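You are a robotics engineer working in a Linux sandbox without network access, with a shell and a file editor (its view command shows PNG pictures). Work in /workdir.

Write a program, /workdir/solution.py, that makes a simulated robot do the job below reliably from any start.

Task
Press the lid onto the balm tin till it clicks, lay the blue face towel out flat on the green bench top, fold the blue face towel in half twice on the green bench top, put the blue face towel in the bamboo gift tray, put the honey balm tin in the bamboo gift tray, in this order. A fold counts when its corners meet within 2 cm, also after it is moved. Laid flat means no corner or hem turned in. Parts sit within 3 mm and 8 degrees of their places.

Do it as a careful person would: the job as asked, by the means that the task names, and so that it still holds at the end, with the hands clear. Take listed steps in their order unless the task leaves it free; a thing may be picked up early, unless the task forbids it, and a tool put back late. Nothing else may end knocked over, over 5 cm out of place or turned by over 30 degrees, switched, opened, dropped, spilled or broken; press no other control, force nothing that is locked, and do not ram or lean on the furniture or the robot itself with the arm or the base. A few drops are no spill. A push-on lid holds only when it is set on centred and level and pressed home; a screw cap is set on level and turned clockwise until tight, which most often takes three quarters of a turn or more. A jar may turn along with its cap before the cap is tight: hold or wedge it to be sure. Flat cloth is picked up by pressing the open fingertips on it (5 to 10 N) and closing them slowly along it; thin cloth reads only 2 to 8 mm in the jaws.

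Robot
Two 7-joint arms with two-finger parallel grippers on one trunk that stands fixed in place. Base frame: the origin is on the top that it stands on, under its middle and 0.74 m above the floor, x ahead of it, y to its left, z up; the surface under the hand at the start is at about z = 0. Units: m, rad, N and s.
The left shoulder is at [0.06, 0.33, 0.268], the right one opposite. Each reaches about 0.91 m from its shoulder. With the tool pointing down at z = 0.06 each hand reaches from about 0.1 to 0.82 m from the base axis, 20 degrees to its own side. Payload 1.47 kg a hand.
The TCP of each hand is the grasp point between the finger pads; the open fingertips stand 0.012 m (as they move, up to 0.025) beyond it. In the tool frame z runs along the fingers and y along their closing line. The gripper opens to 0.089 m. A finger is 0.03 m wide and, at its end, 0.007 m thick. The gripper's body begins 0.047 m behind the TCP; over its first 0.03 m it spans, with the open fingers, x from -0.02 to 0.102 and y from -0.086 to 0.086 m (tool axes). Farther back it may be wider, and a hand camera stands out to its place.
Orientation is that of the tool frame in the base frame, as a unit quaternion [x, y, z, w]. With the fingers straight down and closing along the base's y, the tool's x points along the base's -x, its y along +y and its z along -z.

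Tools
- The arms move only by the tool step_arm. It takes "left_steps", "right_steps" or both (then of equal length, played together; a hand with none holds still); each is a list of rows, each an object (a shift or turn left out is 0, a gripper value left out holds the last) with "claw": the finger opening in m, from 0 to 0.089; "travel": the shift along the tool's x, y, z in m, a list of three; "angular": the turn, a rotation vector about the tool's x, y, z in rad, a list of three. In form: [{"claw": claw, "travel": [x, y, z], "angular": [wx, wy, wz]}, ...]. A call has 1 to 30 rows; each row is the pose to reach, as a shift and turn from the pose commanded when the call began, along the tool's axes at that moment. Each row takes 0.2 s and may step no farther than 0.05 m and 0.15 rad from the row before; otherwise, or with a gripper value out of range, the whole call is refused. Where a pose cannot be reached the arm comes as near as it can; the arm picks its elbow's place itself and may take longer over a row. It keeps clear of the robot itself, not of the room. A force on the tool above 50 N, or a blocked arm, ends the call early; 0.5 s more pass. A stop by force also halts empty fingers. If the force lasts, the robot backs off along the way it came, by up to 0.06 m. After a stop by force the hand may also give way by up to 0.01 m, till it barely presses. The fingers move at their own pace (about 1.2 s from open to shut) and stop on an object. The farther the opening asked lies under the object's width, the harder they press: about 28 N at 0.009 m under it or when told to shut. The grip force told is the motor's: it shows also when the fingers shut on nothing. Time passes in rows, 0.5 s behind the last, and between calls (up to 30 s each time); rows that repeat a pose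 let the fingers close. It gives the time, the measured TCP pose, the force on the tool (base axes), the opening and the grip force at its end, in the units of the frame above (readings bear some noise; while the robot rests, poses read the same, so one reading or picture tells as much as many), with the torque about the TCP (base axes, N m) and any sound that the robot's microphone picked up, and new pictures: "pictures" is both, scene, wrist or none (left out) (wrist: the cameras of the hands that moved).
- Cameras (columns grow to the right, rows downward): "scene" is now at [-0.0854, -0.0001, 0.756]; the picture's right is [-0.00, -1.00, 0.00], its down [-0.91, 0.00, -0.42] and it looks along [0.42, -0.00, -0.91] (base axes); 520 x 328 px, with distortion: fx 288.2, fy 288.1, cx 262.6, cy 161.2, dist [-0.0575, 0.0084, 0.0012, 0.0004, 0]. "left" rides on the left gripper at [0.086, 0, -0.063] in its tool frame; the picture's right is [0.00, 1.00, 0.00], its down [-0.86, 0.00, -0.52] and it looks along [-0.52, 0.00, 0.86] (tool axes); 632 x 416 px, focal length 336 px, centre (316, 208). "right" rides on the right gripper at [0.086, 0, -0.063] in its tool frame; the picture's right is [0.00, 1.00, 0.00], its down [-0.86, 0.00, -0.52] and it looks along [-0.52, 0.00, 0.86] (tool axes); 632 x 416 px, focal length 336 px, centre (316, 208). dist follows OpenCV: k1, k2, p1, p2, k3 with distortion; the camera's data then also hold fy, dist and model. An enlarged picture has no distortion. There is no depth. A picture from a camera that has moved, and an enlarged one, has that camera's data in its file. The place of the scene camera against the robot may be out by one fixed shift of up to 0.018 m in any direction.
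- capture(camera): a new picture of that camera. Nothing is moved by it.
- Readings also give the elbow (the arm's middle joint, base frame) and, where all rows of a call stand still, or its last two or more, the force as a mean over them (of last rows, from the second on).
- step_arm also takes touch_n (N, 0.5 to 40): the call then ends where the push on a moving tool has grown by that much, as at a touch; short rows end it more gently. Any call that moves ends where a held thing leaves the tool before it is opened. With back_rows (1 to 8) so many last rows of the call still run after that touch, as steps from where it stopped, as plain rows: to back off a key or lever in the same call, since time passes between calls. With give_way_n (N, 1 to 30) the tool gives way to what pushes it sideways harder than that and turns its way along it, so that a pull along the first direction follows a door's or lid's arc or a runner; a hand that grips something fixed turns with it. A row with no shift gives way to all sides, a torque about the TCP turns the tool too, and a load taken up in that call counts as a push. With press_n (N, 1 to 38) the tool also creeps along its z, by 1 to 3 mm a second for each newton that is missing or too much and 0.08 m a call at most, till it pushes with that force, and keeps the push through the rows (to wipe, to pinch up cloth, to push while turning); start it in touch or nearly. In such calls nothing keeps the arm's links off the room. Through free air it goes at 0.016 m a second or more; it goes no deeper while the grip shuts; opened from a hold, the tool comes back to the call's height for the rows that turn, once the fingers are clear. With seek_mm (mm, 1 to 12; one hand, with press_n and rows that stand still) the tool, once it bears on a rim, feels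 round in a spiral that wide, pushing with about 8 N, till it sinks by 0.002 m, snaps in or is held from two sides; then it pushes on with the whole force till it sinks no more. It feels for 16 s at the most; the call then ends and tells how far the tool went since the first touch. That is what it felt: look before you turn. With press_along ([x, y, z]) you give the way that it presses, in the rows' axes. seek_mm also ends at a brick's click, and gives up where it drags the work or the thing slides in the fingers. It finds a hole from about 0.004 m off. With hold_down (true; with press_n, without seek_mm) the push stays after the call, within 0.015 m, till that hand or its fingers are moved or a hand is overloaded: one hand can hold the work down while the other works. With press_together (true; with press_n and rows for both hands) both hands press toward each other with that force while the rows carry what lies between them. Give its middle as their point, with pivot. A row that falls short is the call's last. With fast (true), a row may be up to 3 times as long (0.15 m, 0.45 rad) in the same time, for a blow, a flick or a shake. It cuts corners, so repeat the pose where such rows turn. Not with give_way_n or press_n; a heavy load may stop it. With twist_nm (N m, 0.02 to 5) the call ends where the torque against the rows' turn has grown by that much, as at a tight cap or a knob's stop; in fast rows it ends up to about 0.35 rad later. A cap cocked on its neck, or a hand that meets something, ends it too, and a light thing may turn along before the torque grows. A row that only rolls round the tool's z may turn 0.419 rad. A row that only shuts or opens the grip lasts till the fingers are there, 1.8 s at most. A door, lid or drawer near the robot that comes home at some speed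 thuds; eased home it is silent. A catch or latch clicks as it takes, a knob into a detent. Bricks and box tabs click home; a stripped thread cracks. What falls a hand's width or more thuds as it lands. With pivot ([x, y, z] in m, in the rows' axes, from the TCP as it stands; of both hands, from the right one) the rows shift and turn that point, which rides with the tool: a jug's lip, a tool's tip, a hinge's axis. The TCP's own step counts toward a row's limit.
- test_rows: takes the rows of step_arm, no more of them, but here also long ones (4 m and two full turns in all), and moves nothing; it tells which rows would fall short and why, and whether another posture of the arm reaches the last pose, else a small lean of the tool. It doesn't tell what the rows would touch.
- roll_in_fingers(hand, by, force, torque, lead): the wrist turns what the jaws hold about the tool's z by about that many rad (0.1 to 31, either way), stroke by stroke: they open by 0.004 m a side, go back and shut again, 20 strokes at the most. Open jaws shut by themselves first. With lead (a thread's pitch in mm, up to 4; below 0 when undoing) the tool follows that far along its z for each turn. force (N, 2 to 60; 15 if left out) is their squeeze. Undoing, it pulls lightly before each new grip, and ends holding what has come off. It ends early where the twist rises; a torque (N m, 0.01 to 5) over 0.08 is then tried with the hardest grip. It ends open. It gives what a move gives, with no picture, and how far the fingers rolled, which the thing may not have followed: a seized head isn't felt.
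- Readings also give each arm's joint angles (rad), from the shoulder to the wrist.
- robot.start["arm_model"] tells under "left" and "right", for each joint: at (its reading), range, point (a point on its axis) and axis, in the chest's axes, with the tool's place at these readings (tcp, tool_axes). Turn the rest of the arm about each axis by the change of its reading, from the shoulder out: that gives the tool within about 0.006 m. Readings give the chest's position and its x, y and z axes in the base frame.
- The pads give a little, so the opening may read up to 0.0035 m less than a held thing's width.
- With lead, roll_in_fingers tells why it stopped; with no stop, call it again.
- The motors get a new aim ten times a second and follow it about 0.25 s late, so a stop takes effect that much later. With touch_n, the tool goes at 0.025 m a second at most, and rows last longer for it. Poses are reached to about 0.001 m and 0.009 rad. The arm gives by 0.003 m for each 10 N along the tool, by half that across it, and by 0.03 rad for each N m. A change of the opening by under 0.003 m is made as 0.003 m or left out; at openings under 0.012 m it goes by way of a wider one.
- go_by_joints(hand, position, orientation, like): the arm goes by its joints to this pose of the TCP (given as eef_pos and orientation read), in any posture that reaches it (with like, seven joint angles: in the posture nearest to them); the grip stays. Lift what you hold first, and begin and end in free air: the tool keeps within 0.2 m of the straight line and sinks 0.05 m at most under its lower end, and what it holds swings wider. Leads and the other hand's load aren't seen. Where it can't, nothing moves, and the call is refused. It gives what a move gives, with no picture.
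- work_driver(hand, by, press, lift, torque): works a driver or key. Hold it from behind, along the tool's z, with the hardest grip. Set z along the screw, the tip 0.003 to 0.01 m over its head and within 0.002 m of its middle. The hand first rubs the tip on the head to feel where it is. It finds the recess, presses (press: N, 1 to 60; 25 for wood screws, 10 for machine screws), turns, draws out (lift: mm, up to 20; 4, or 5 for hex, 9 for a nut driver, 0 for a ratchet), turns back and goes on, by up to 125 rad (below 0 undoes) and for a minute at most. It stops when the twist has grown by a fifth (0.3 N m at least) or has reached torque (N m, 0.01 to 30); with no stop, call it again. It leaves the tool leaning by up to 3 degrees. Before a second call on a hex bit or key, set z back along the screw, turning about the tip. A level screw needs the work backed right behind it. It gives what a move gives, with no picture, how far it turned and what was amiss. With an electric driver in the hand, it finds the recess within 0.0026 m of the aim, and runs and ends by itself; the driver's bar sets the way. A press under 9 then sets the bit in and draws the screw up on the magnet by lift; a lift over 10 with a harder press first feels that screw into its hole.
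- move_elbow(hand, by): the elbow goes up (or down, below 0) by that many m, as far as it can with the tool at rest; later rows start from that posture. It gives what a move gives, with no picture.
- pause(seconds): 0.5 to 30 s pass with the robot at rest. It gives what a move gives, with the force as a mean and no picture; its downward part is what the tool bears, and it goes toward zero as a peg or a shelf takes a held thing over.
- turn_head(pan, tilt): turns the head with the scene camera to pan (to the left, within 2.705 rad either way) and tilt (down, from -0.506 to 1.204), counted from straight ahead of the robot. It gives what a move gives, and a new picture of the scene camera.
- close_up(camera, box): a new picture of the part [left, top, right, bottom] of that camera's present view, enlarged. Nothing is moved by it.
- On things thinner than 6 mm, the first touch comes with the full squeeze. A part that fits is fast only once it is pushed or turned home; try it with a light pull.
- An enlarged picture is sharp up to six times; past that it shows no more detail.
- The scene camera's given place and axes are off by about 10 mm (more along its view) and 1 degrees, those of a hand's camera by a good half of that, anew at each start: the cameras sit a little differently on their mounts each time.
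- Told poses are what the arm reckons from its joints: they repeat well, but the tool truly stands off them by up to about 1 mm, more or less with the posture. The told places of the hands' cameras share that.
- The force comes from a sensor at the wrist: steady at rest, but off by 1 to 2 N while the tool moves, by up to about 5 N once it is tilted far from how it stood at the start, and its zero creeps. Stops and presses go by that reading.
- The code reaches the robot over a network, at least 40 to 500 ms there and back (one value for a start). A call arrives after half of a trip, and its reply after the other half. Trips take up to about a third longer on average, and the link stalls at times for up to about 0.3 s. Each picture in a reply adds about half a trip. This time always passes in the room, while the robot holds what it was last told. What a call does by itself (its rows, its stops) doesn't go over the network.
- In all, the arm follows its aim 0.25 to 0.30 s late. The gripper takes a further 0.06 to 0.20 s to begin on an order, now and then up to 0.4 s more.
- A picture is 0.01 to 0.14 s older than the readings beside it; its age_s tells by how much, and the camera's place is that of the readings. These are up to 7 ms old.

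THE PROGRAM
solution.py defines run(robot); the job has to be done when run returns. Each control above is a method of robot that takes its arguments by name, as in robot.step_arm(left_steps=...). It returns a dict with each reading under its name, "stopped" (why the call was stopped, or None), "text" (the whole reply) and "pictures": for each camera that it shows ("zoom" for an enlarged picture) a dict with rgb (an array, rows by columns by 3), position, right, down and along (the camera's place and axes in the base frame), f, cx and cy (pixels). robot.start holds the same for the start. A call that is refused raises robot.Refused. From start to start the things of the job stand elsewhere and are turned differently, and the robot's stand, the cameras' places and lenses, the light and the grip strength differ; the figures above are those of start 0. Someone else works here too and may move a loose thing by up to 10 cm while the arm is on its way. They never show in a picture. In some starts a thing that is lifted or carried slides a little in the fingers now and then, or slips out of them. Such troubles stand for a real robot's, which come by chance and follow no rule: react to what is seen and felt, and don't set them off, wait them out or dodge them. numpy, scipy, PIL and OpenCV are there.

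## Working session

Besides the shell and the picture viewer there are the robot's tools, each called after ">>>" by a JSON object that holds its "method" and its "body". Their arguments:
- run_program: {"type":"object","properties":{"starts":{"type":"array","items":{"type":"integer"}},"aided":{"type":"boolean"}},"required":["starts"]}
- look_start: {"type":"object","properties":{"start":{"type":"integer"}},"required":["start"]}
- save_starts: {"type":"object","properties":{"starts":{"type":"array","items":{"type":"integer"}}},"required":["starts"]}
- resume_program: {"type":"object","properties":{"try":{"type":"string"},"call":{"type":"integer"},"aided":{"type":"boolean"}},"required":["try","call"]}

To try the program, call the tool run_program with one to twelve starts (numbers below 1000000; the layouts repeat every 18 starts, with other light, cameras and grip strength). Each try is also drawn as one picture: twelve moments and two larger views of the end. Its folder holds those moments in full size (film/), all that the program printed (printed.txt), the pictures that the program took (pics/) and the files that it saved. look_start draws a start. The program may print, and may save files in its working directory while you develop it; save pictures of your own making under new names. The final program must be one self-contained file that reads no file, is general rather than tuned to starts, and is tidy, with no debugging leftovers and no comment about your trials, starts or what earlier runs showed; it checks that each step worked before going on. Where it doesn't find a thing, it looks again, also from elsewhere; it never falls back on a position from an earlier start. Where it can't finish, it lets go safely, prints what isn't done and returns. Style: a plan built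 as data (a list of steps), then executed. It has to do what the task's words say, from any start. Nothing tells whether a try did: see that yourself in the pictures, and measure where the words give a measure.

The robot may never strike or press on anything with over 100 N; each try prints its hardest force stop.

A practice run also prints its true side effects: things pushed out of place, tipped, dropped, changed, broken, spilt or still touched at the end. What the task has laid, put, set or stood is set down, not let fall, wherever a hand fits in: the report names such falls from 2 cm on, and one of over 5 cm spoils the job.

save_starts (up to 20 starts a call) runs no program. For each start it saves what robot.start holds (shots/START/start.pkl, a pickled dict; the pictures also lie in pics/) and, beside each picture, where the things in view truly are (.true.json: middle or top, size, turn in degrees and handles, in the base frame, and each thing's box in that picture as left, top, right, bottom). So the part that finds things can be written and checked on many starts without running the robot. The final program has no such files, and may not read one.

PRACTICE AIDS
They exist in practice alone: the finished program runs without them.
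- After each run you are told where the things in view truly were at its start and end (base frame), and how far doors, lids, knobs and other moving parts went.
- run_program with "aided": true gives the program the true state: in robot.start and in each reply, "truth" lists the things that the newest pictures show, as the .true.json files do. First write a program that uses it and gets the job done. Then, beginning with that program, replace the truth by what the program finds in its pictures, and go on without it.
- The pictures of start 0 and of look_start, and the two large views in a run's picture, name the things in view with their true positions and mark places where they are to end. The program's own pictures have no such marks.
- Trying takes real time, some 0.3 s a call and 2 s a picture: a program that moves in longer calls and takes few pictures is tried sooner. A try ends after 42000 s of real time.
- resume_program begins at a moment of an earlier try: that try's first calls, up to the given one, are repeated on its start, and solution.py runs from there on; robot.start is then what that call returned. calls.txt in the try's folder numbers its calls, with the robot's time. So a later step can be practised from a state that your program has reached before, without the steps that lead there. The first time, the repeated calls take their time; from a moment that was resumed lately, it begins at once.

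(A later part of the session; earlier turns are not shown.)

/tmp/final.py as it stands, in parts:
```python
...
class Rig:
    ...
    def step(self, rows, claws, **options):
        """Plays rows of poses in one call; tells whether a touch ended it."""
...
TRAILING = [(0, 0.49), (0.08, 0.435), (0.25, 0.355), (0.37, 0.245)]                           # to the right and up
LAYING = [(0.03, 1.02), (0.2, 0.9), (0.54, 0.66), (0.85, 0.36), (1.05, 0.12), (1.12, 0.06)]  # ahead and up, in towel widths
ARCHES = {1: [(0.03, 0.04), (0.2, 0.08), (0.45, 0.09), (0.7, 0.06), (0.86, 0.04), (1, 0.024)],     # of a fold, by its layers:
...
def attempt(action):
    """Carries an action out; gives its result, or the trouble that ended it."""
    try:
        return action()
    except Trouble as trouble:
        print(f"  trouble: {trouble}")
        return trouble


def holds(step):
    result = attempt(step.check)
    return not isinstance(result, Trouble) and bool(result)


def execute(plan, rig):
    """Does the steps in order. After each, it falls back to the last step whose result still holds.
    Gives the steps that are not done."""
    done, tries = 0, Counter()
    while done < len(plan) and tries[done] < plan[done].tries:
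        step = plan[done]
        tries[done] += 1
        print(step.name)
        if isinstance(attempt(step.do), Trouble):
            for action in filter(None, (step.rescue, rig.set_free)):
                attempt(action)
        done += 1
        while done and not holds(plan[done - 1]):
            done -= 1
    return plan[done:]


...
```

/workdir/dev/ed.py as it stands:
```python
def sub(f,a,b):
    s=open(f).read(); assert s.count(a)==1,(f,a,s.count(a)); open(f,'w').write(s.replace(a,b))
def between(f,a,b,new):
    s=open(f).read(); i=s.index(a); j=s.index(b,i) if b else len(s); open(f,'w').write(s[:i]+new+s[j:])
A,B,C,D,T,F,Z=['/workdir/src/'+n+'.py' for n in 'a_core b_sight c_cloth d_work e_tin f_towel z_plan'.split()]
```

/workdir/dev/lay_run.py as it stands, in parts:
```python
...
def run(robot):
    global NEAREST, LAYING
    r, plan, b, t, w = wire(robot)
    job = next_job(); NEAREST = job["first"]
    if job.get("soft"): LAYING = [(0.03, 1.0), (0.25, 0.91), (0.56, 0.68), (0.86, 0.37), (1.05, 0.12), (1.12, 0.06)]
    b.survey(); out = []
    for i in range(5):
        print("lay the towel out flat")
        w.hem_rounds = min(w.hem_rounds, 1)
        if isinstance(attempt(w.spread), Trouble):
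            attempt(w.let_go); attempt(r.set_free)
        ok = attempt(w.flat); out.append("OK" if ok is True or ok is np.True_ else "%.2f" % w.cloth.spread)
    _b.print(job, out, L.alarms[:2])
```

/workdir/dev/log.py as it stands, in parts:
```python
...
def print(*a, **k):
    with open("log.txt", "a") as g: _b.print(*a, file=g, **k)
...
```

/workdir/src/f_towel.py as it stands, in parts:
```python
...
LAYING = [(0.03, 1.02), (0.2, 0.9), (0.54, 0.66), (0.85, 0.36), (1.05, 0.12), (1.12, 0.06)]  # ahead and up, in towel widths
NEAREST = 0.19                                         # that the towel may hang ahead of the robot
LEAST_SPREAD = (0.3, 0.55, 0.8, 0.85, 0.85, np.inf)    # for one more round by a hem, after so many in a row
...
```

View /workdir/v/a.png

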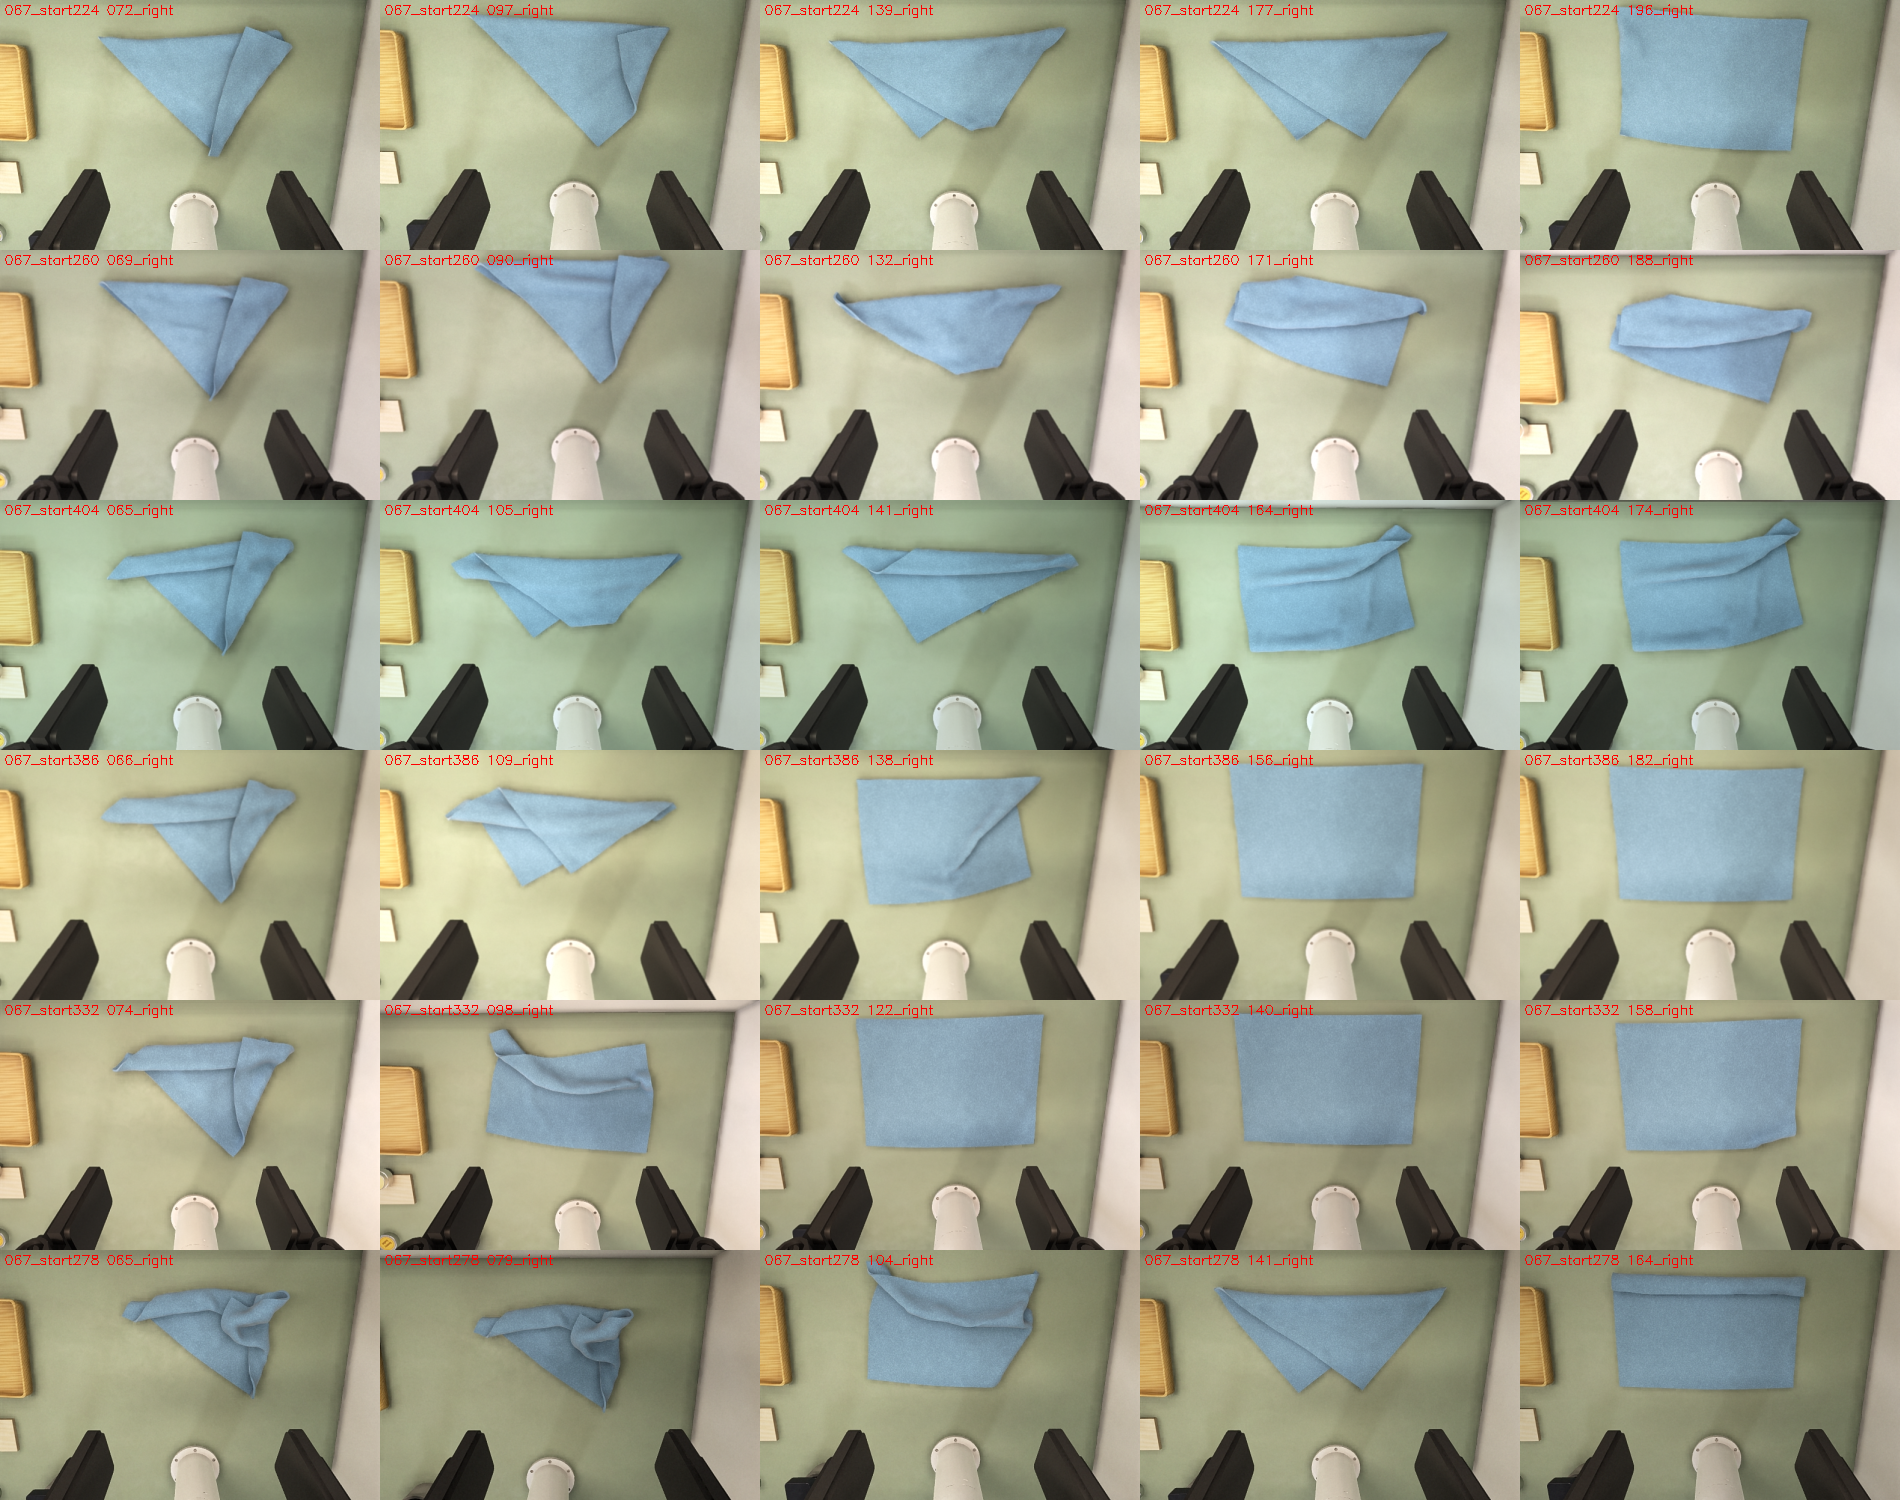

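```bash
cd /workdir && for s in 260 278 404; do echo == $s; grep -B12 -A3 "trouble" runs/067_start$s/log.txt | grep -v "go_by\|OWN" | cut -c1-220; done
```

```text
== 260
[141] t=363.4 real=1688 lies_in 1 False quad [ 0.383 -0.06   0.532 -0.133  0.474 -0.512  0.265 -0.454] sides [0.167 0.384 0.217 0.412] stray 0.0322 spread 0.604
lay the towel out flat
   hem [ 0.413 -0.07 ] [ 0.268 -0.458] 0.414 edge 0.026
   hem [ 0.413 -0.07 ] [ 0.447 -0.536] 0.467 edge 0.066
   sight left [ 0.413 -0.07 ] -> [ 0.408 -0.067] [-119.  -31.]
[143] t=370.4 real=1694  | l [ 0.407 -0.089  0.084 -1.929  0.075 -0.038] F[-0.9, 0.5, 0.2] w=0.038 g=0.1
   sight right [ 0.268 -0.458] -> [ 0.261 -0.46 ] [-14.  77.]
[144] t=370.4 real=1695  | r [ 0.276 -0.44   0.086 -1.937  0.081 -0.022] F[0.5, 0.2, -0.4] w=0.0376 g=0.1
   grips {'left': ([0.409, -0.091, 0.0, -1.929, 0.076, -0.042], 0.038), 'right': ([0.277, -0.443, 0.0, -1.929, 0.111, 0.051], 0.038)}
  trouble: the left hand doesn't hold the towel
[156] t=403.9 real=1786 lies_in 1 False quad [ 0.391 -0.049  0.524 -0.153  0.478 -0.523  0.264 -0.448] sides [0.168 0.373 0.227 0.418] stray 0.0240 spread 0.611
== 278
[45] t=106.7 real=719 releasing | l [ 0.448 -0.135  0.014 -1.568  0.001 -0.004] F[-0.1, -1.4, 0.2] w=0.0073 g=21.9 | r [ 0.449 -0.497  0.015 -1.577  0.001  0.001] F[-0.2, 1.3, -0.2] w=0.0109 g=23.8
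[51] t=120.5 real=778 lies_in 1 False quad [ 0.465 -0.174  0.503 -0.338  0.483 -0.519  0.248 -0.471] sides [0.169 0.182 0.239 0.368] stray 0.0230 spread 0.380
lay the towel out flat
   hem [ 0.441 -0.16 ] [ 0.25  -0.471] 0.365 edge 0.029
   hem [ 0.441 -0.16 ] [ 0.486 -0.536] 0.378 edge 0.060
   sight left [ 0.441 -0.16 ] -> [ 0.443 -0.161] [-111.  -37.]
[53] t=126.9 real=785  | l [ 0.442 -0.18   0.082 -1.452  0.081 -0.018] F[-0.2, -0.2, 0.0] w=0.0376 g=0.0
  trouble: the towel's corner is not where it showed
[62] t=144.2 real=801 lies_in 1 False quad [ 0.466 -0.174  0.503 -0.336  0.481 -0.525  0.25  -0.468] sides [0.166 0.191 0.238 0.364] stray 0.0238 spread 0.373
== 404
[138] t=302.4 real=1443 lies_in 1 False quad [ 0.243 -0.129  0.5   -0.11   0.521 -0.484  0.297 -0.546] sides [0.258 0.375 0.233 0.421] stray 0.0356 spread 0.805
lay the towel out flat
   hem [ 0.51  -0.116] [ 0.534 -0.521] 0.406 edge 0.030
   hem [ 0.252 -0.127] [ 0.322 -0.545] 0.424 edge 0.026
   sight left [ 0.51  -0.116] -> [ 0.512 -0.108] [-177.  -92.]
[140] t=308.5 real=1448  | l [ 0.505 -0.136  0.086 -1.513 -0.086  0.002] F[-0.2, -0.5, 0.4] w=0.0384 g=0.1
   sight right [ 0.534 -0.521] -> [ 0.537 -0.517] [ 66. 125.]
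[141] t=308.5 real=1448  | r [ 0.524 -0.501  0.083 -1.514  0.066  0.056] F[0.1, -0.1, 0.1] w=0.038 g=0.0
   grips {'left': ([0.499, -0.127, 0.0, -1.51, -0.087, 0.004], 0.038), 'right': ([0.534, -0.482, 0.0, -1.51, 0.0, -0.0], 0.065)}
  trouble: the right hand would come too near to a wall
[147] t=320.8 real=1459 lies_in 1 False quad [ 0.244 -0.129  0.5   -0.109  0.522 -0.484  0.296 -0.547] sides [0.257 0.375 0.234 0.42 ] stray 0.0360 spread 0.805
```

```bash
cd /workdir && python3 - <<'EOF'
exec(open('dev/ed.py').read())
sub(F,"NEAREST = 0.19 ","NEAREST = 0.16 ")
sub(F,"LAYING = [(0.03, 1.02), (0.2, 0.9), (0.54, 0.66), (0.85, 0.36), (1.05, 0.12), (1.12, 0.06)]","LAYING = [(0.03, 1.0), (0.25, 0.91), (0.56, 0.68), (0.86, 0.37), (1.05, 0.12), (1.12, 0.06)]")
sub(Z,'''    """Carries an action out; gives its result, or the trouble that ended it."""
    try:
        return action()
    except Trouble as trouble:''','''    """Carries an action out; gives its result, or the trouble that ended it. A view that can't be made sense of is one too."""
    try:
        return action()
    except (Trouble, ValueError, ArithmeticError, LookupError, cv2.error) as trouble:''')
sub(Z,"return not isinstance(result, Trouble) and bool(result)","return not isinstance(result, Exception) and bool(result)")
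sub(Z,"if isinstance(attempt(step.do), Trouble):","if isinstance(attempt(step.do), Exception):")
EOF
cat src/[a-z]_*.py > /tmp/final.py; python3 -m pyflakes /tmp/final.py 2>&1 | head; python3 - <<'EOF'
import ast,re,collections
s=open('/tmp/final.py').read(); t=ast.parse(s)
words=collections.Counter(re.findall(r'\w+',s))
for n in ast.walk(t):
    if isinstance(n,(ast.FunctionDef,ast.ClassDef)) and words[n.name]<2: print('unused def',n.name)
    if isinstance(n,ast.Name) and isinstance(n.ctx,ast.Store) and words[n.id]<2: print('unused name',n.id)
    if isinstance(n,ast.Attribute) and isinstance(n.ctx,ast.Store) and words[n.attr]<2: print('unused attr',n.attr)
    if isinstance(n,ast.FunctionDef):
        names=[x.id for x in ast.walk(n) if isinstance(x,ast.Name) and isinstance(x.ctx,ast.Load)]
        for a in n.args.args:
            if a.arg not in names and a.arg!='self': print('unused arg',n.name,a.arg)
        for x in ast.walk(n):
            if isinstance(x,ast.Name) and isinstance(x.ctx,ast.Store) and x.id not in names and x.id!='_': print('unused local',n.name,x.id)
    if isinstance(n,(ast.Import,ast.ImportFrom)):
        for a in n.names:
            if words[a.asname or a.name]<2: print('unused import',a.name)
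L=s.split('\n'); print(len(L),[sum(len(l)>k for l in L) for k in (120,130,135,140,150)])
for i,l in enumerate(L):
    if len(l)>132: print(i+1,len(l),l.strip()[:150])
EOF
```

```text
python3.13: No module named pyflakes
1490 [59, 22, 13, 8, 3]
182 136 if error > 0.002 or self.play(ahead).min() < 0.01 or self.strain(ahead, around)[0] < floor or apart < min(0.23, before):
314 134 steps[hand + "_steps"] = [dict({} if claw is None else {"claw": float(claw)}, travel=(tool.T @ (tcp(p) - place)).tolist(),
328 135 rows = rows_along({hand: self.pose(hand) for hand in paths}, {hand: np.atleast_2d(path) for hand, path in paths.items()}, step)
850 135 seen = find_discs(self.bench.look_from("left", in_reach("left", backed(disc_grip(place, place[2], heading, slant), 0.09))))
1027 135 self.rig.move({"left": [raised(self.rig.pose("left"), over[2]), over, raised(down, down[2] + TRAY_FLOOR + 0.012)]}, step=0.025)
1078 138 poses = [start + np.r_[0, 0, 0, 0, (min(STEEPEST, lean * (width + 0.007) / (opening + 0.007)) - lean) * onto] for opening in openings]
1079 135 return [p + np.r_[inner_tip(start, width) - inner_tip(p, opening), 0, 0, 0] for p, opening in zip(poses, openings)], list(openings)
1099 141 xy = np.clip((places.pop(0) if places else middle) + [0.02, 0], [0.3, self.rig.walls[1] + 0.22], [self.rig.walls[0] - 0.15, 0.2])
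1135 143 options.append((5 * beyond(winding, 2.3) + 0.5 * (twist != 0) + 50 * self.hindrance(hand, *grip[:2]) + abs(tilt), twist, grip))
1157 141 near = [c for patch in cloth_patches(self.bench.look(hand), 0.002 + 0.003 * layers) for c in patch.corners(15 if layers == 1 else 24)
1221 149 + [in_reach(hand, pose((ahead, y + p[1] - middle[1]), up, p[3])) for ahead, up in ((max(0.2, x - 0.36), z), (x - 0.06, 0.05))]
1248 139 hung = self.held_at(first, 1.1 * depth, min(np.linalg.norm((here["left"] - here["right"])[:3]), longest - 0.01) - 0.01, self.twist)
1268 152 return ((tip.place @ (1, 0.2 * (cloth.spread < 0.35)) if layered else gap(tip.place, origin)) - 0.02 * tip.opening - 0.15 * self.misses(tip)
1277 155 self.take_tip("right", tip, {"right": pose(start, 0.49, INWARD["right"])}, self.top_grip if layered or self.tip_rounds % 3 == 0 else self.tip_grip)
1302 133 if misfit > (0.03 if self.hem_rounds else 0.06) or not SHARP < openings[1] < 2.0 or left.place[1] - right.place[1] < 0.2:
1315 138 inside = [tray.at(ahead, left) for ahead in (-0.04, 0, 0.04) for left in np.arange(-0.24, 0.12, 0.02) if abs(left + 0.165) > 0.04]
1332 155 layered = stray < 0.025 and cloth.spread < 0.75 and all(abs(unit(quad[i] - quad[i - 1]) @ unit(quad[i - 1] - quad[i - 2])) < 0.3 for i in range(4))
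1354 142 ways[hand] = [in_reach(hand, pose(start[:2] + share * (end - start[:2]), z, start[3], start[4:] + min(1, share / 0.7) * roll),
1370 138 self.take_hem({"left": near_left, "right": near_right}, {hand: pose(goal.place, 0, INWARD[hand]) for hand, goal in goals.items()})
```

```bash
cd /workdir && ls && wc -l src/*.py && cat src/[a-z]_*.py | awk 'length>132 {print FILENAME": "NR": "length}' | wc -l && cat src/a_core.py
```

```text
__pycache__
dev
pics
runs
shots
solution.py
src
src_039
src_041
src_043
src_046
src_061
src_065
src_066
start0
v
  375 src/a_core.py
  196 src/b_sight.py
  103 src/c_cloth.py
  119 src/d_work.py
  241 src/e_tin.py
  389 src/f_towel.py
   66 src/z_plan.py
 1489 total
19
"""Close the balm tin, flatten and fold the face towel, and pack both into the gift tray."""
from collections import Counter, namedtuple
from contextlib import suppress
from itertools import combinations, repeat

import cv2
import numpy as np
from scipy.ndimage import gaussian_filter1d, minimum_filter1d
from scipy.optimize import least_squares
from scipy.spatial.transform import Rotation

SIDE = {"left": 1.0, "right": -1.0}
BASE = {"left": np.array([0.06, 0.33]), "right": np.array([0.06, -0.33])}
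OPEN = 0.089            # widest opening of a gripper
TIP = 0.0245            # nearly shut fingertips beyond the TCP
WRIST = 0.271           # wrist behind those fingertips
SHOULDER_Z = 0.268
HEAD_POST = (0.0, 0.0)


class Trouble(Exception):
    """A step did not go as it should."""


# ---------------------------------------------------------------- geometry

def unit(v):
    return np.asarray(v, float) / np.linalg.norm(v)


def way(a):
    return np.array([np.cos(a), np.sin(a)])


def angle(v):
    return float(np.arctan2(v[1], v[0]))


def wrap(a):
    return (a + np.pi) % (2 * np.pi) - np.pi


def across(v):
    return np.array([-v[1], v[0]])


def gap(a, b):
    return float(np.linalg.norm(np.subtract(a[:2], b[:2])))


def beyond(value, limit):
    return np.maximum(0, value - limit)


def pose(xy, z, heading, lean=(0.0, 0.0)):
    """A hand's pose: the place of the shut fingertips, the direction of the camera's side,
    and the horizontal direction that the fingers point to, times their angle from the plumb."""
    return np.array([xy[0], xy[1], z, heading, lean[0], lean[1]], float)


def axes(p):
    c, s = way(p[3])
    return Rotation.from_rotvec([p[5], -p[4], 0]).as_matrix() @ np.array([[c, s, 0], [s, -c, 0], [0, 0, -1.0]])


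def tcp(p):
    return p[:3] - TIP * axes(p)[:, 2]


def raised(p, z):
    return np.r_[p[:2], z, p[3:]]


def backed(p, by):
    return np.r_[p[:3] - by * axes(p)[:, 2], p[3:]]


def shortening(width):
    """How far the fingertips draw back as the jaws open."""
    return TIP + 0.030 - np.sqrt(0.055 ** 2 - (width / 2 - 0.009) ** 2)


def azimuth(hand, xy):
    return angle(np.asarray(xy)[:2] - BASE[hand])


def nearest_heading(hand, xy, heading, prefer=None):
    """The same closing line, turned by half turns into the wrist's range."""
    outward = azimuth(hand, xy)
    options = [a for a in heading + np.pi * np.arange(-3, 4) if abs(a - outward) <= 2.55]
    return min(options, key=lambda a: abs(a - (outward if prefer is None else prefer)))


def overreach(hand, p):
    """How far the wrist would be too near to its shoulder or too far from it."""
    wrist = backed(p, WRIST)
    out, up = gap(wrist, BASE[hand]), wrist[2] - SHOULDER_Z
    return max(0.0, np.interp(up, [0.04, 0.19], [0.225, 0.13]) - out, np.hypot(out - 0.076, up) - 0.62)


def hull(p, width=OPEN):
    """The camera, the knuckles and the wrist of a hand as balls: their places and radii."""
    span = max(0.035, 0.022 + width / 2)
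    balls = np.array([[0.086, 0.02, -0.09, 0.025], [0.086, -0.02, -0.09, 0.025], [0, span, -0.09, 0.02], [0, -span, -0.09, 0.02],
                      [0, 0, -0.17, 0.045], [0, 0, -0.225, 0.045], [0, 0, -0.28, 0.045]])
    return p[:3] + balls[:, :3] @ axes(p).T, balls[:, 3]


def room_between(p, q):
    (places, radii), (others, _) = hull(p), hull(q)
    return (np.linalg.norm(places[:, None] - others, axis=-1) - radii[:, None] - radii).min()


def near_post(p):
    places, radii = hull(p)
    return (np.linalg.norm(places[:, :2] - HEAD_POST, axis=1) - radii).min() < 0.05


def past_post(poses):
    """The poses turned, all the same way and as little as keeps the hand off the head's post."""
    turns = [[next((a for a in sign * np.arange(0, 1.7, 0.2) if not near_post(p + [0, 0, 0, a, 0, 0])), sign * 1.6) for p in poses]
             for sign in (1, -1)]
    return [p + [0, 0, 0, a, 0, 0] for p, a in zip(poses, min(turns, key=lambda turn: abs(sum(turn))))]


def in_reach(hand, p, along=None, hindrance=overreach):
    """The pose with the least added lean, radial or along a given line, that the arm reaches."""
    along = way(azimuth(hand, p)) if along is None else along
    options = [p + np.r_[0, 0, 0, 0, along * a] for a in np.arange(-0.6, 0.61, 0.025)]
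    return min(options, key=lambda option: 50 * hindrance(hand, option) + np.linalg.norm(option - p))


# ---------------------------------------------------------------- arms

Surroundings = namedtuple("Surroundings", "walls wrist_now wrist_later")     # the wrist is the other arm's


class Arm:
    """One arm's kinematics, to foresee where its elbow goes."""

    def __init__(self, start, hand):
        model, chest = start["arm_model"][hand], np.array(start["chest position"])
        self.hand = hand
        self.at, self.range = np.array(model["at"]), np.array(model["range"])
        self.points, self.tcp = np.array(model["point"]) + chest, np.array(model["tcp"]) + chest
        self.axes = np.array([unit(a) for a in model["axis"]])
        self.tool = np.array(model["tool_axes"]).T
        self.skews = [np.cross(np.eye(3), a) for a in self.axes]

    def chain(self, q):
        turn, shift, points, lines = np.eye(3), np.zeros(3), np.empty((7, 3)), np.empty((7, 3))
        for i, (k, point, a) in enumerate(zip(self.skews, self.points, q - self.at)):
            points[i], lines[i] = turn @ point + shift, turn @ self.axes[i]
            turn = turn @ (np.eye(3) + np.sin(a) * k + (1 - np.cos(a)) * k @ k)
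            shift = points[i] - turn @ point
        return turn @ self.tcp + shift, turn @ self.tool, points, lines

    def jacobian(self, q):
        place, tool, points, lines = self.chain(q)
        return place, tool, np.vstack([np.cross(lines, place - points).T, lines.T])

    def follow(self, q, p):
        """The joint angles after the least motion to a pose close by, and the error left."""
        goal, frame = tcp(p), axes(p)
        for _ in range(4):
            place, tool, jacobian = self.jacobian(q)
            error = np.r_[goal - place, cv2.Rodrigues(frame @ tool.T)[0].ravel()]
            if np.abs(error).max() < 5e-4:
                break
            step = jacobian.T @ np.linalg.solve(jacobian @ jacobian.T + 1e-4 * np.eye(6), error)
            q = np.clip(q + step * min(1, 0.4 / np.abs(step).max()), *self.range.T)
        return q, np.abs(error).max()

    def swings(self, q, p, around):
        """The ways to swing the elbow while the hand stays at its pose, each a list of postures."""
        floor, idle = min(self.strain(q, around)[0] - 0.002, 0.02), np.linalg.svd(self.jacobian(q)[2])[2][-1]
        for motion in (idle, -idle):
            postures = [q]
            while len(postures) < 12:
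                ahead, error = self.follow(postures[-1] + 0.4 * motion, p)
                apart, before = (np.linalg.norm(self.chain(posture)[2][3] - around.wrist_now) for posture in (ahead, q))
                if error > 0.002 or self.play(ahead).min() < 0.01 or self.strain(ahead, around)[0] < floor or apart < min(0.23, before):
                    break
                idle_there = np.linalg.svd(self.jacobian(ahead)[2])[2][-1]
                postures, motion = postures + [ahead], idle_there * np.sign(idle_there @ motion)
                yield postures[1:]

    def play(self, q):
        return np.minimum(q - self.range[:, 0], self.range[:, 1] - q)

    def strain(self, q, around):
        """How far the elbow and the forearm stay from the walls, and how awkward the posture is all in all."""
        _, _, points, lines = self.chain(q)
        elbow, wrist, out = points[3], points[4], SIDE[self.hand] * lines[3]
        balls = np.array([elbow + 0.085 * out, elbow - 0.02 * out, wrist + 0.2 * SIDE[self.hand] * lines[4] + 0.07 * out,
                          wrist + 0.03 * lines[5], wrist - 0.03 * lines[5]])
        room = min(around.walls[0] - balls[:, 0].max(), balls[:, 1].min() - around.walls[1]) - 0.05
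        swung = abs((elbow[:2] - BASE[self.hand]) @ across(way(azimuth(self.hand, wrist))))
        singular = beyond(1, np.hypot(q[1], np.cos(q[2])) / 0.55)
        return room, (4 * beyond(1, room / 0.05) ** 2 + 0.3 * beyond(1, room / 0.12) + 3 * beyond(swung, 0.16) + 3 * singular ** 2
                      + 12 * beyond(0.14, gap(elbow, HEAD_POST)) + 12 * beyond(0.27, np.linalg.norm(elbow - around.wrist_later))
                      + 2 * (beyond(1, self.play(q) / [0.7, 0.3, 0.7, 0.04, 0.3, 0.3, 0.3]) ** 2).sum())

    def foresee(self, q, rows, around):
        """The arm's room and strain, now and at each row."""
        states = [self.strain(q, around)]
        for p in rows:
            q, error = self.follow(q, p)
            states.append(np.add(self.strain(q, around), [0, 3 * (error > 0.004)]))
        return np.transpose(states)


def rows_along(starts, paths, step):
    """Even rows through the hands' waypoints, as many for one hand as for the other."""
    rows, last = {hand: [] for hand in paths}, dict(starts)
    for goals in zip(*paths.values()):
        moves = {hand: goal - last[hand] for hand, goal in zip(paths, goals)}
        count = max(1, *(int(np.ceil(max((np.linalg.norm(m[:3]) + TIP * np.linalg.norm(m[4:])) / step,
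                                         np.linalg.norm(m[3:]) / 0.135))) for m in moves.values()))
        for hand, move in moves.items():
            rows[hand] += [last[hand] + move * (i + 1) / count for i in range(count)]
            last[hand] = last[hand] + move
    return rows


class Rig:
    """The robot, moved by poses in the base frame."""

    def __init__(self, robot):
        self.robot, self.state = robot, robot.start
        self.arms = {hand: Arm(robot.start, hand) for hand in SIDE}
        self.walls = np.array([0.58, -0.48])    # x ahead and y to the right: taken as near until they are seen
        self.walls_seen, self.clicked = False, False
        self.aims = {hand: self.pose(hand) for hand in SIDE}

    def call(self, name, **arguments):
        try:
            reply = getattr(self.robot, name)(**arguments)
        except self.robot.Refused as refusal:
            raise Trouble(f"{name} was refused: {refusal}") from refusal
        if "left_eef_pos" in reply:
            self.state = reply
        self.clicked |= any(sound in str(reply.get("heard")) for sound in ("snap", "click"))
        return reply

    def width(self, hand):
        return self.state[hand + "_width"]

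    def holds(self, hand):
        return 0.0015 < self.width(hand) < 0.06 and self.state[hand + "_gripper_force"] > 1

    def joints(self, hand):
        return np.array(self.state[hand + "_joint angles"])

    def frame(self, hand):
        return np.array(self.state[hand + "_eef_pos"]), Rotation.from_quat(self.state[hand + "_orientation"]).as_matrix()

    def pose(self, hand):
        place, tool = self.frame(hand)
        slant = np.hypot(*tool[:2, 2])
        lean = tool[:2, 2] / max(slant, 1e-9) * np.arctan2(slant, -tool[2, 2])
        heading = angle(Rotation.from_rotvec([-lean[1], lean[0], 0]).apply(tool[:, 0]))
        q = self.joints(hand)
        wound = -SIDE[hand] * (q[0] + q[2] - q[6])
        tip = place + TIP * tool[:, 2]
        return pose(tip, tip[2], wound + wrap(heading - wound), lean)

    def crowding(self, p, width):
        """How far the hand would come too near to a wall."""
        places, radii = hull(p, width)
        return beyond(((places[:, :2] - self.walls) * [1, -1] + radii[:, None]).max(), -0.012)

    def around(self, hand):
        other, = SIDE.keys() - {hand}
        return Surroundings(self.walls, backed(self.pose(other), WRIST)[:3], backed(self.aims[other], WRIST)[:3])

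    def ease_posture(self, hand, rows):
        """Swings the elbow beforehand, in short stages, if the rows would take it near a wall or a limit."""
        arm, here, q = self.arms[hand], self.pose(hand), self.joints(hand)

        def cost(swing):
            strains = arm.foresee(([q] + swing)[-1], rows, self.around(hand))[1]
            return (strains * 0.96 ** np.arange(len(strains))).max() + 0.02 * len(swing) + 0.1 * bool(swing)

        if cost([]) > 0.3 and here[2] > 0.011:
            with suppress(Trouble):
                for like in min([[], *arm.swings(q, here, self.around(hand))], key=cost):
                    self.call("go_by_joints", hand=hand, position=tcp(here).tolist(), like=like.tolist(),
                              orientation=Rotation.from_matrix(axes(here)).as_quat().tolist())

    def safe_rows(self, hand, rows):
        """How many of the rows to go before the elbow is seen to again."""
        rooms, strains = self.arms[hand].foresee(self.joints(hand), rows, self.around(hand))
        tight = np.r_[strains[1:] > max(0.4, strains[0] + 0.15), True].argmax()
        close = np.r_[(rooms[1:] < min(0.015, rooms[0] - 0.002)) & self.walls_seen, True].argmax()
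        return min(close, len(rows) if tight == len(rows) else max(2, tight - 1))

    def check_way(self, rows, claws):
        """Refuses rows that lead a hand too near to a wall or to the other hand."""
        for hand, poses in rows.items():
            width = self.width(hand) if claws[hand] is None else claws[hand]
            allowed = max(0.01, self.crowding(self.pose(hand), width) + 0.002)
            if self.walls_seen and any(self.crowding(p, width) > allowed for p in poses):
                raise Trouble(f"the {hand} hand would come too near to a wall")
        least = min(0.015, room_between(*map(self.pose, SIDE)) - 0.002)
        if any(room_between(*pair) < least for pair in zip(*(rows.get(hand, repeat(self.pose(hand))) for hand in SIDE))):
            raise Trouble("the hands would come too near to each other")

    def step(self, rows, claws, **options):
        """Plays rows of poses in one call; tells whether a touch ended it."""
        steps = {}
        for hand, poses in rows.items():
            place, tool = self.frame(hand)
            steps[hand + "_steps"] = [dict({} if claw is None else {"claw": float(claw)}, travel=(tool.T @ (tcp(p) - place)).tolist(),
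                                           angular=Rotation.from_matrix(tool.T @ axes(p)).as_rotvec().tolist())
                                      for p, claw in zip(poses, np.broadcast_to(claws[hand], len(poses)))]
        stopped = self.call("step_arm", **steps, **options)["stopped"]
        if stopped and "as much as was asked" not in stopped:
            raise Trouble(stopped)
        if not stopped and any(np.linalg.norm(self.pose(hand)[:3] - poses[-1][:3]) > 0.02 for hand, poses in rows.items()):
            raise Trouble("a hand fell short")
        return bool(stopped)

    def move(self, paths, step=0.045, claw=None, rest=0, ahead=None, **options):
        """Leads the hands through their waypoints; `ahead` holds those that are to follow later.
        Tells whether a touch ended the move."""
        claws = claw if isinstance(claw, dict) else dict.fromkeys(paths, claw)
        rows = rows_along({hand: self.pose(hand) for hand in paths}, {hand: np.atleast_2d(path) for hand, path in paths.items()}, step)
        self.check_way(rows, claws)
        later = {}
        for hand, poses in rows.items():
            later[hand] = rows_along({hand: poses[-1]}, {hand: (ahead or {}).get(hand, [])}, 0.045)[hand]
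            poses += poses[-1:] * rest
            self.aims[hand] = poses[-1]
        while any(rows.values()):
            for hand in SIDE:
                self.ease_posture(hand, rows.get(hand, []) + later.get(hand, []))
            while not (count := min(self.safe_rows(hand, poses[:30]) for hand, poses in rows.items())):
                if all(np.abs(poses[0] - self.pose(hand)).max() < 0.012 for hand, poses in rows.items()):
                    raise Trouble("an arm would come too near to a wall")
                rows = {hand: [(self.pose(hand) + poses[0]) / 2] + poses for hand, poses in rows.items()}
            if self.step({hand: poses[:count] for hand, poses in rows.items()}, claws, **options):
                return True
            rows = {hand: poses[count:] for hand, poses in rows.items()}
        return False

    def arc(self, hand, goal, height):
        """Waypoints up, round the arm's base and down to a pose."""
        here = self.pose(hand)
        top = max(height, min(here[2], goal[2]))
        first, last = raised(here, max(top, here[2])), raised(goal, max(top, goal[2]))
        points = []
        for t in np.linspace(0, 1, 7):
            p = first + t * (last - first)
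            bow = (1 - t) * min(gap(first, BASE[hand]), 0.28) + t * min(gap(last, BASE[hand]), 0.28)
            p[:2] = BASE[hand] + max(gap(p, BASE[hand]), bow) * way(azimuth(hand, p))
            points.append(in_reach(hand, p))
        return past_post(points) + [goal]

    def travel(self, goals, height=0.12, **options):
        """Takes the hands to their poses through free air."""
        self.move({hand: self.arc(hand, goal, height) for hand, goal in goals.items()}, **options)

    def set_claw(self, hands, *widths, **options):
        return self.call("step_arm", **{hand + "_steps": [{"claw": w} for w in widths] for hand in hands}, **options)

    def set_free(self):
        """Lowers the hands till what they hold bears on something, opens them and lifts them clear."""
        for hand in list(filter(self.holds, SIDE)):
            self.move({hand: in_reach(hand, raised(self.pose(hand), 0.0))}, step=0.005, touch_n=2)
            self.set_claw([hand], self.width(hand) + 0.02)
        for hand in SIDE:
            if self.pose(hand)[2] < 0.1:
                self.move({hand: in_reach(hand, raised(self.pose(hand), 0.12))})
        self.set_claw(SIDE, OPEN)
```

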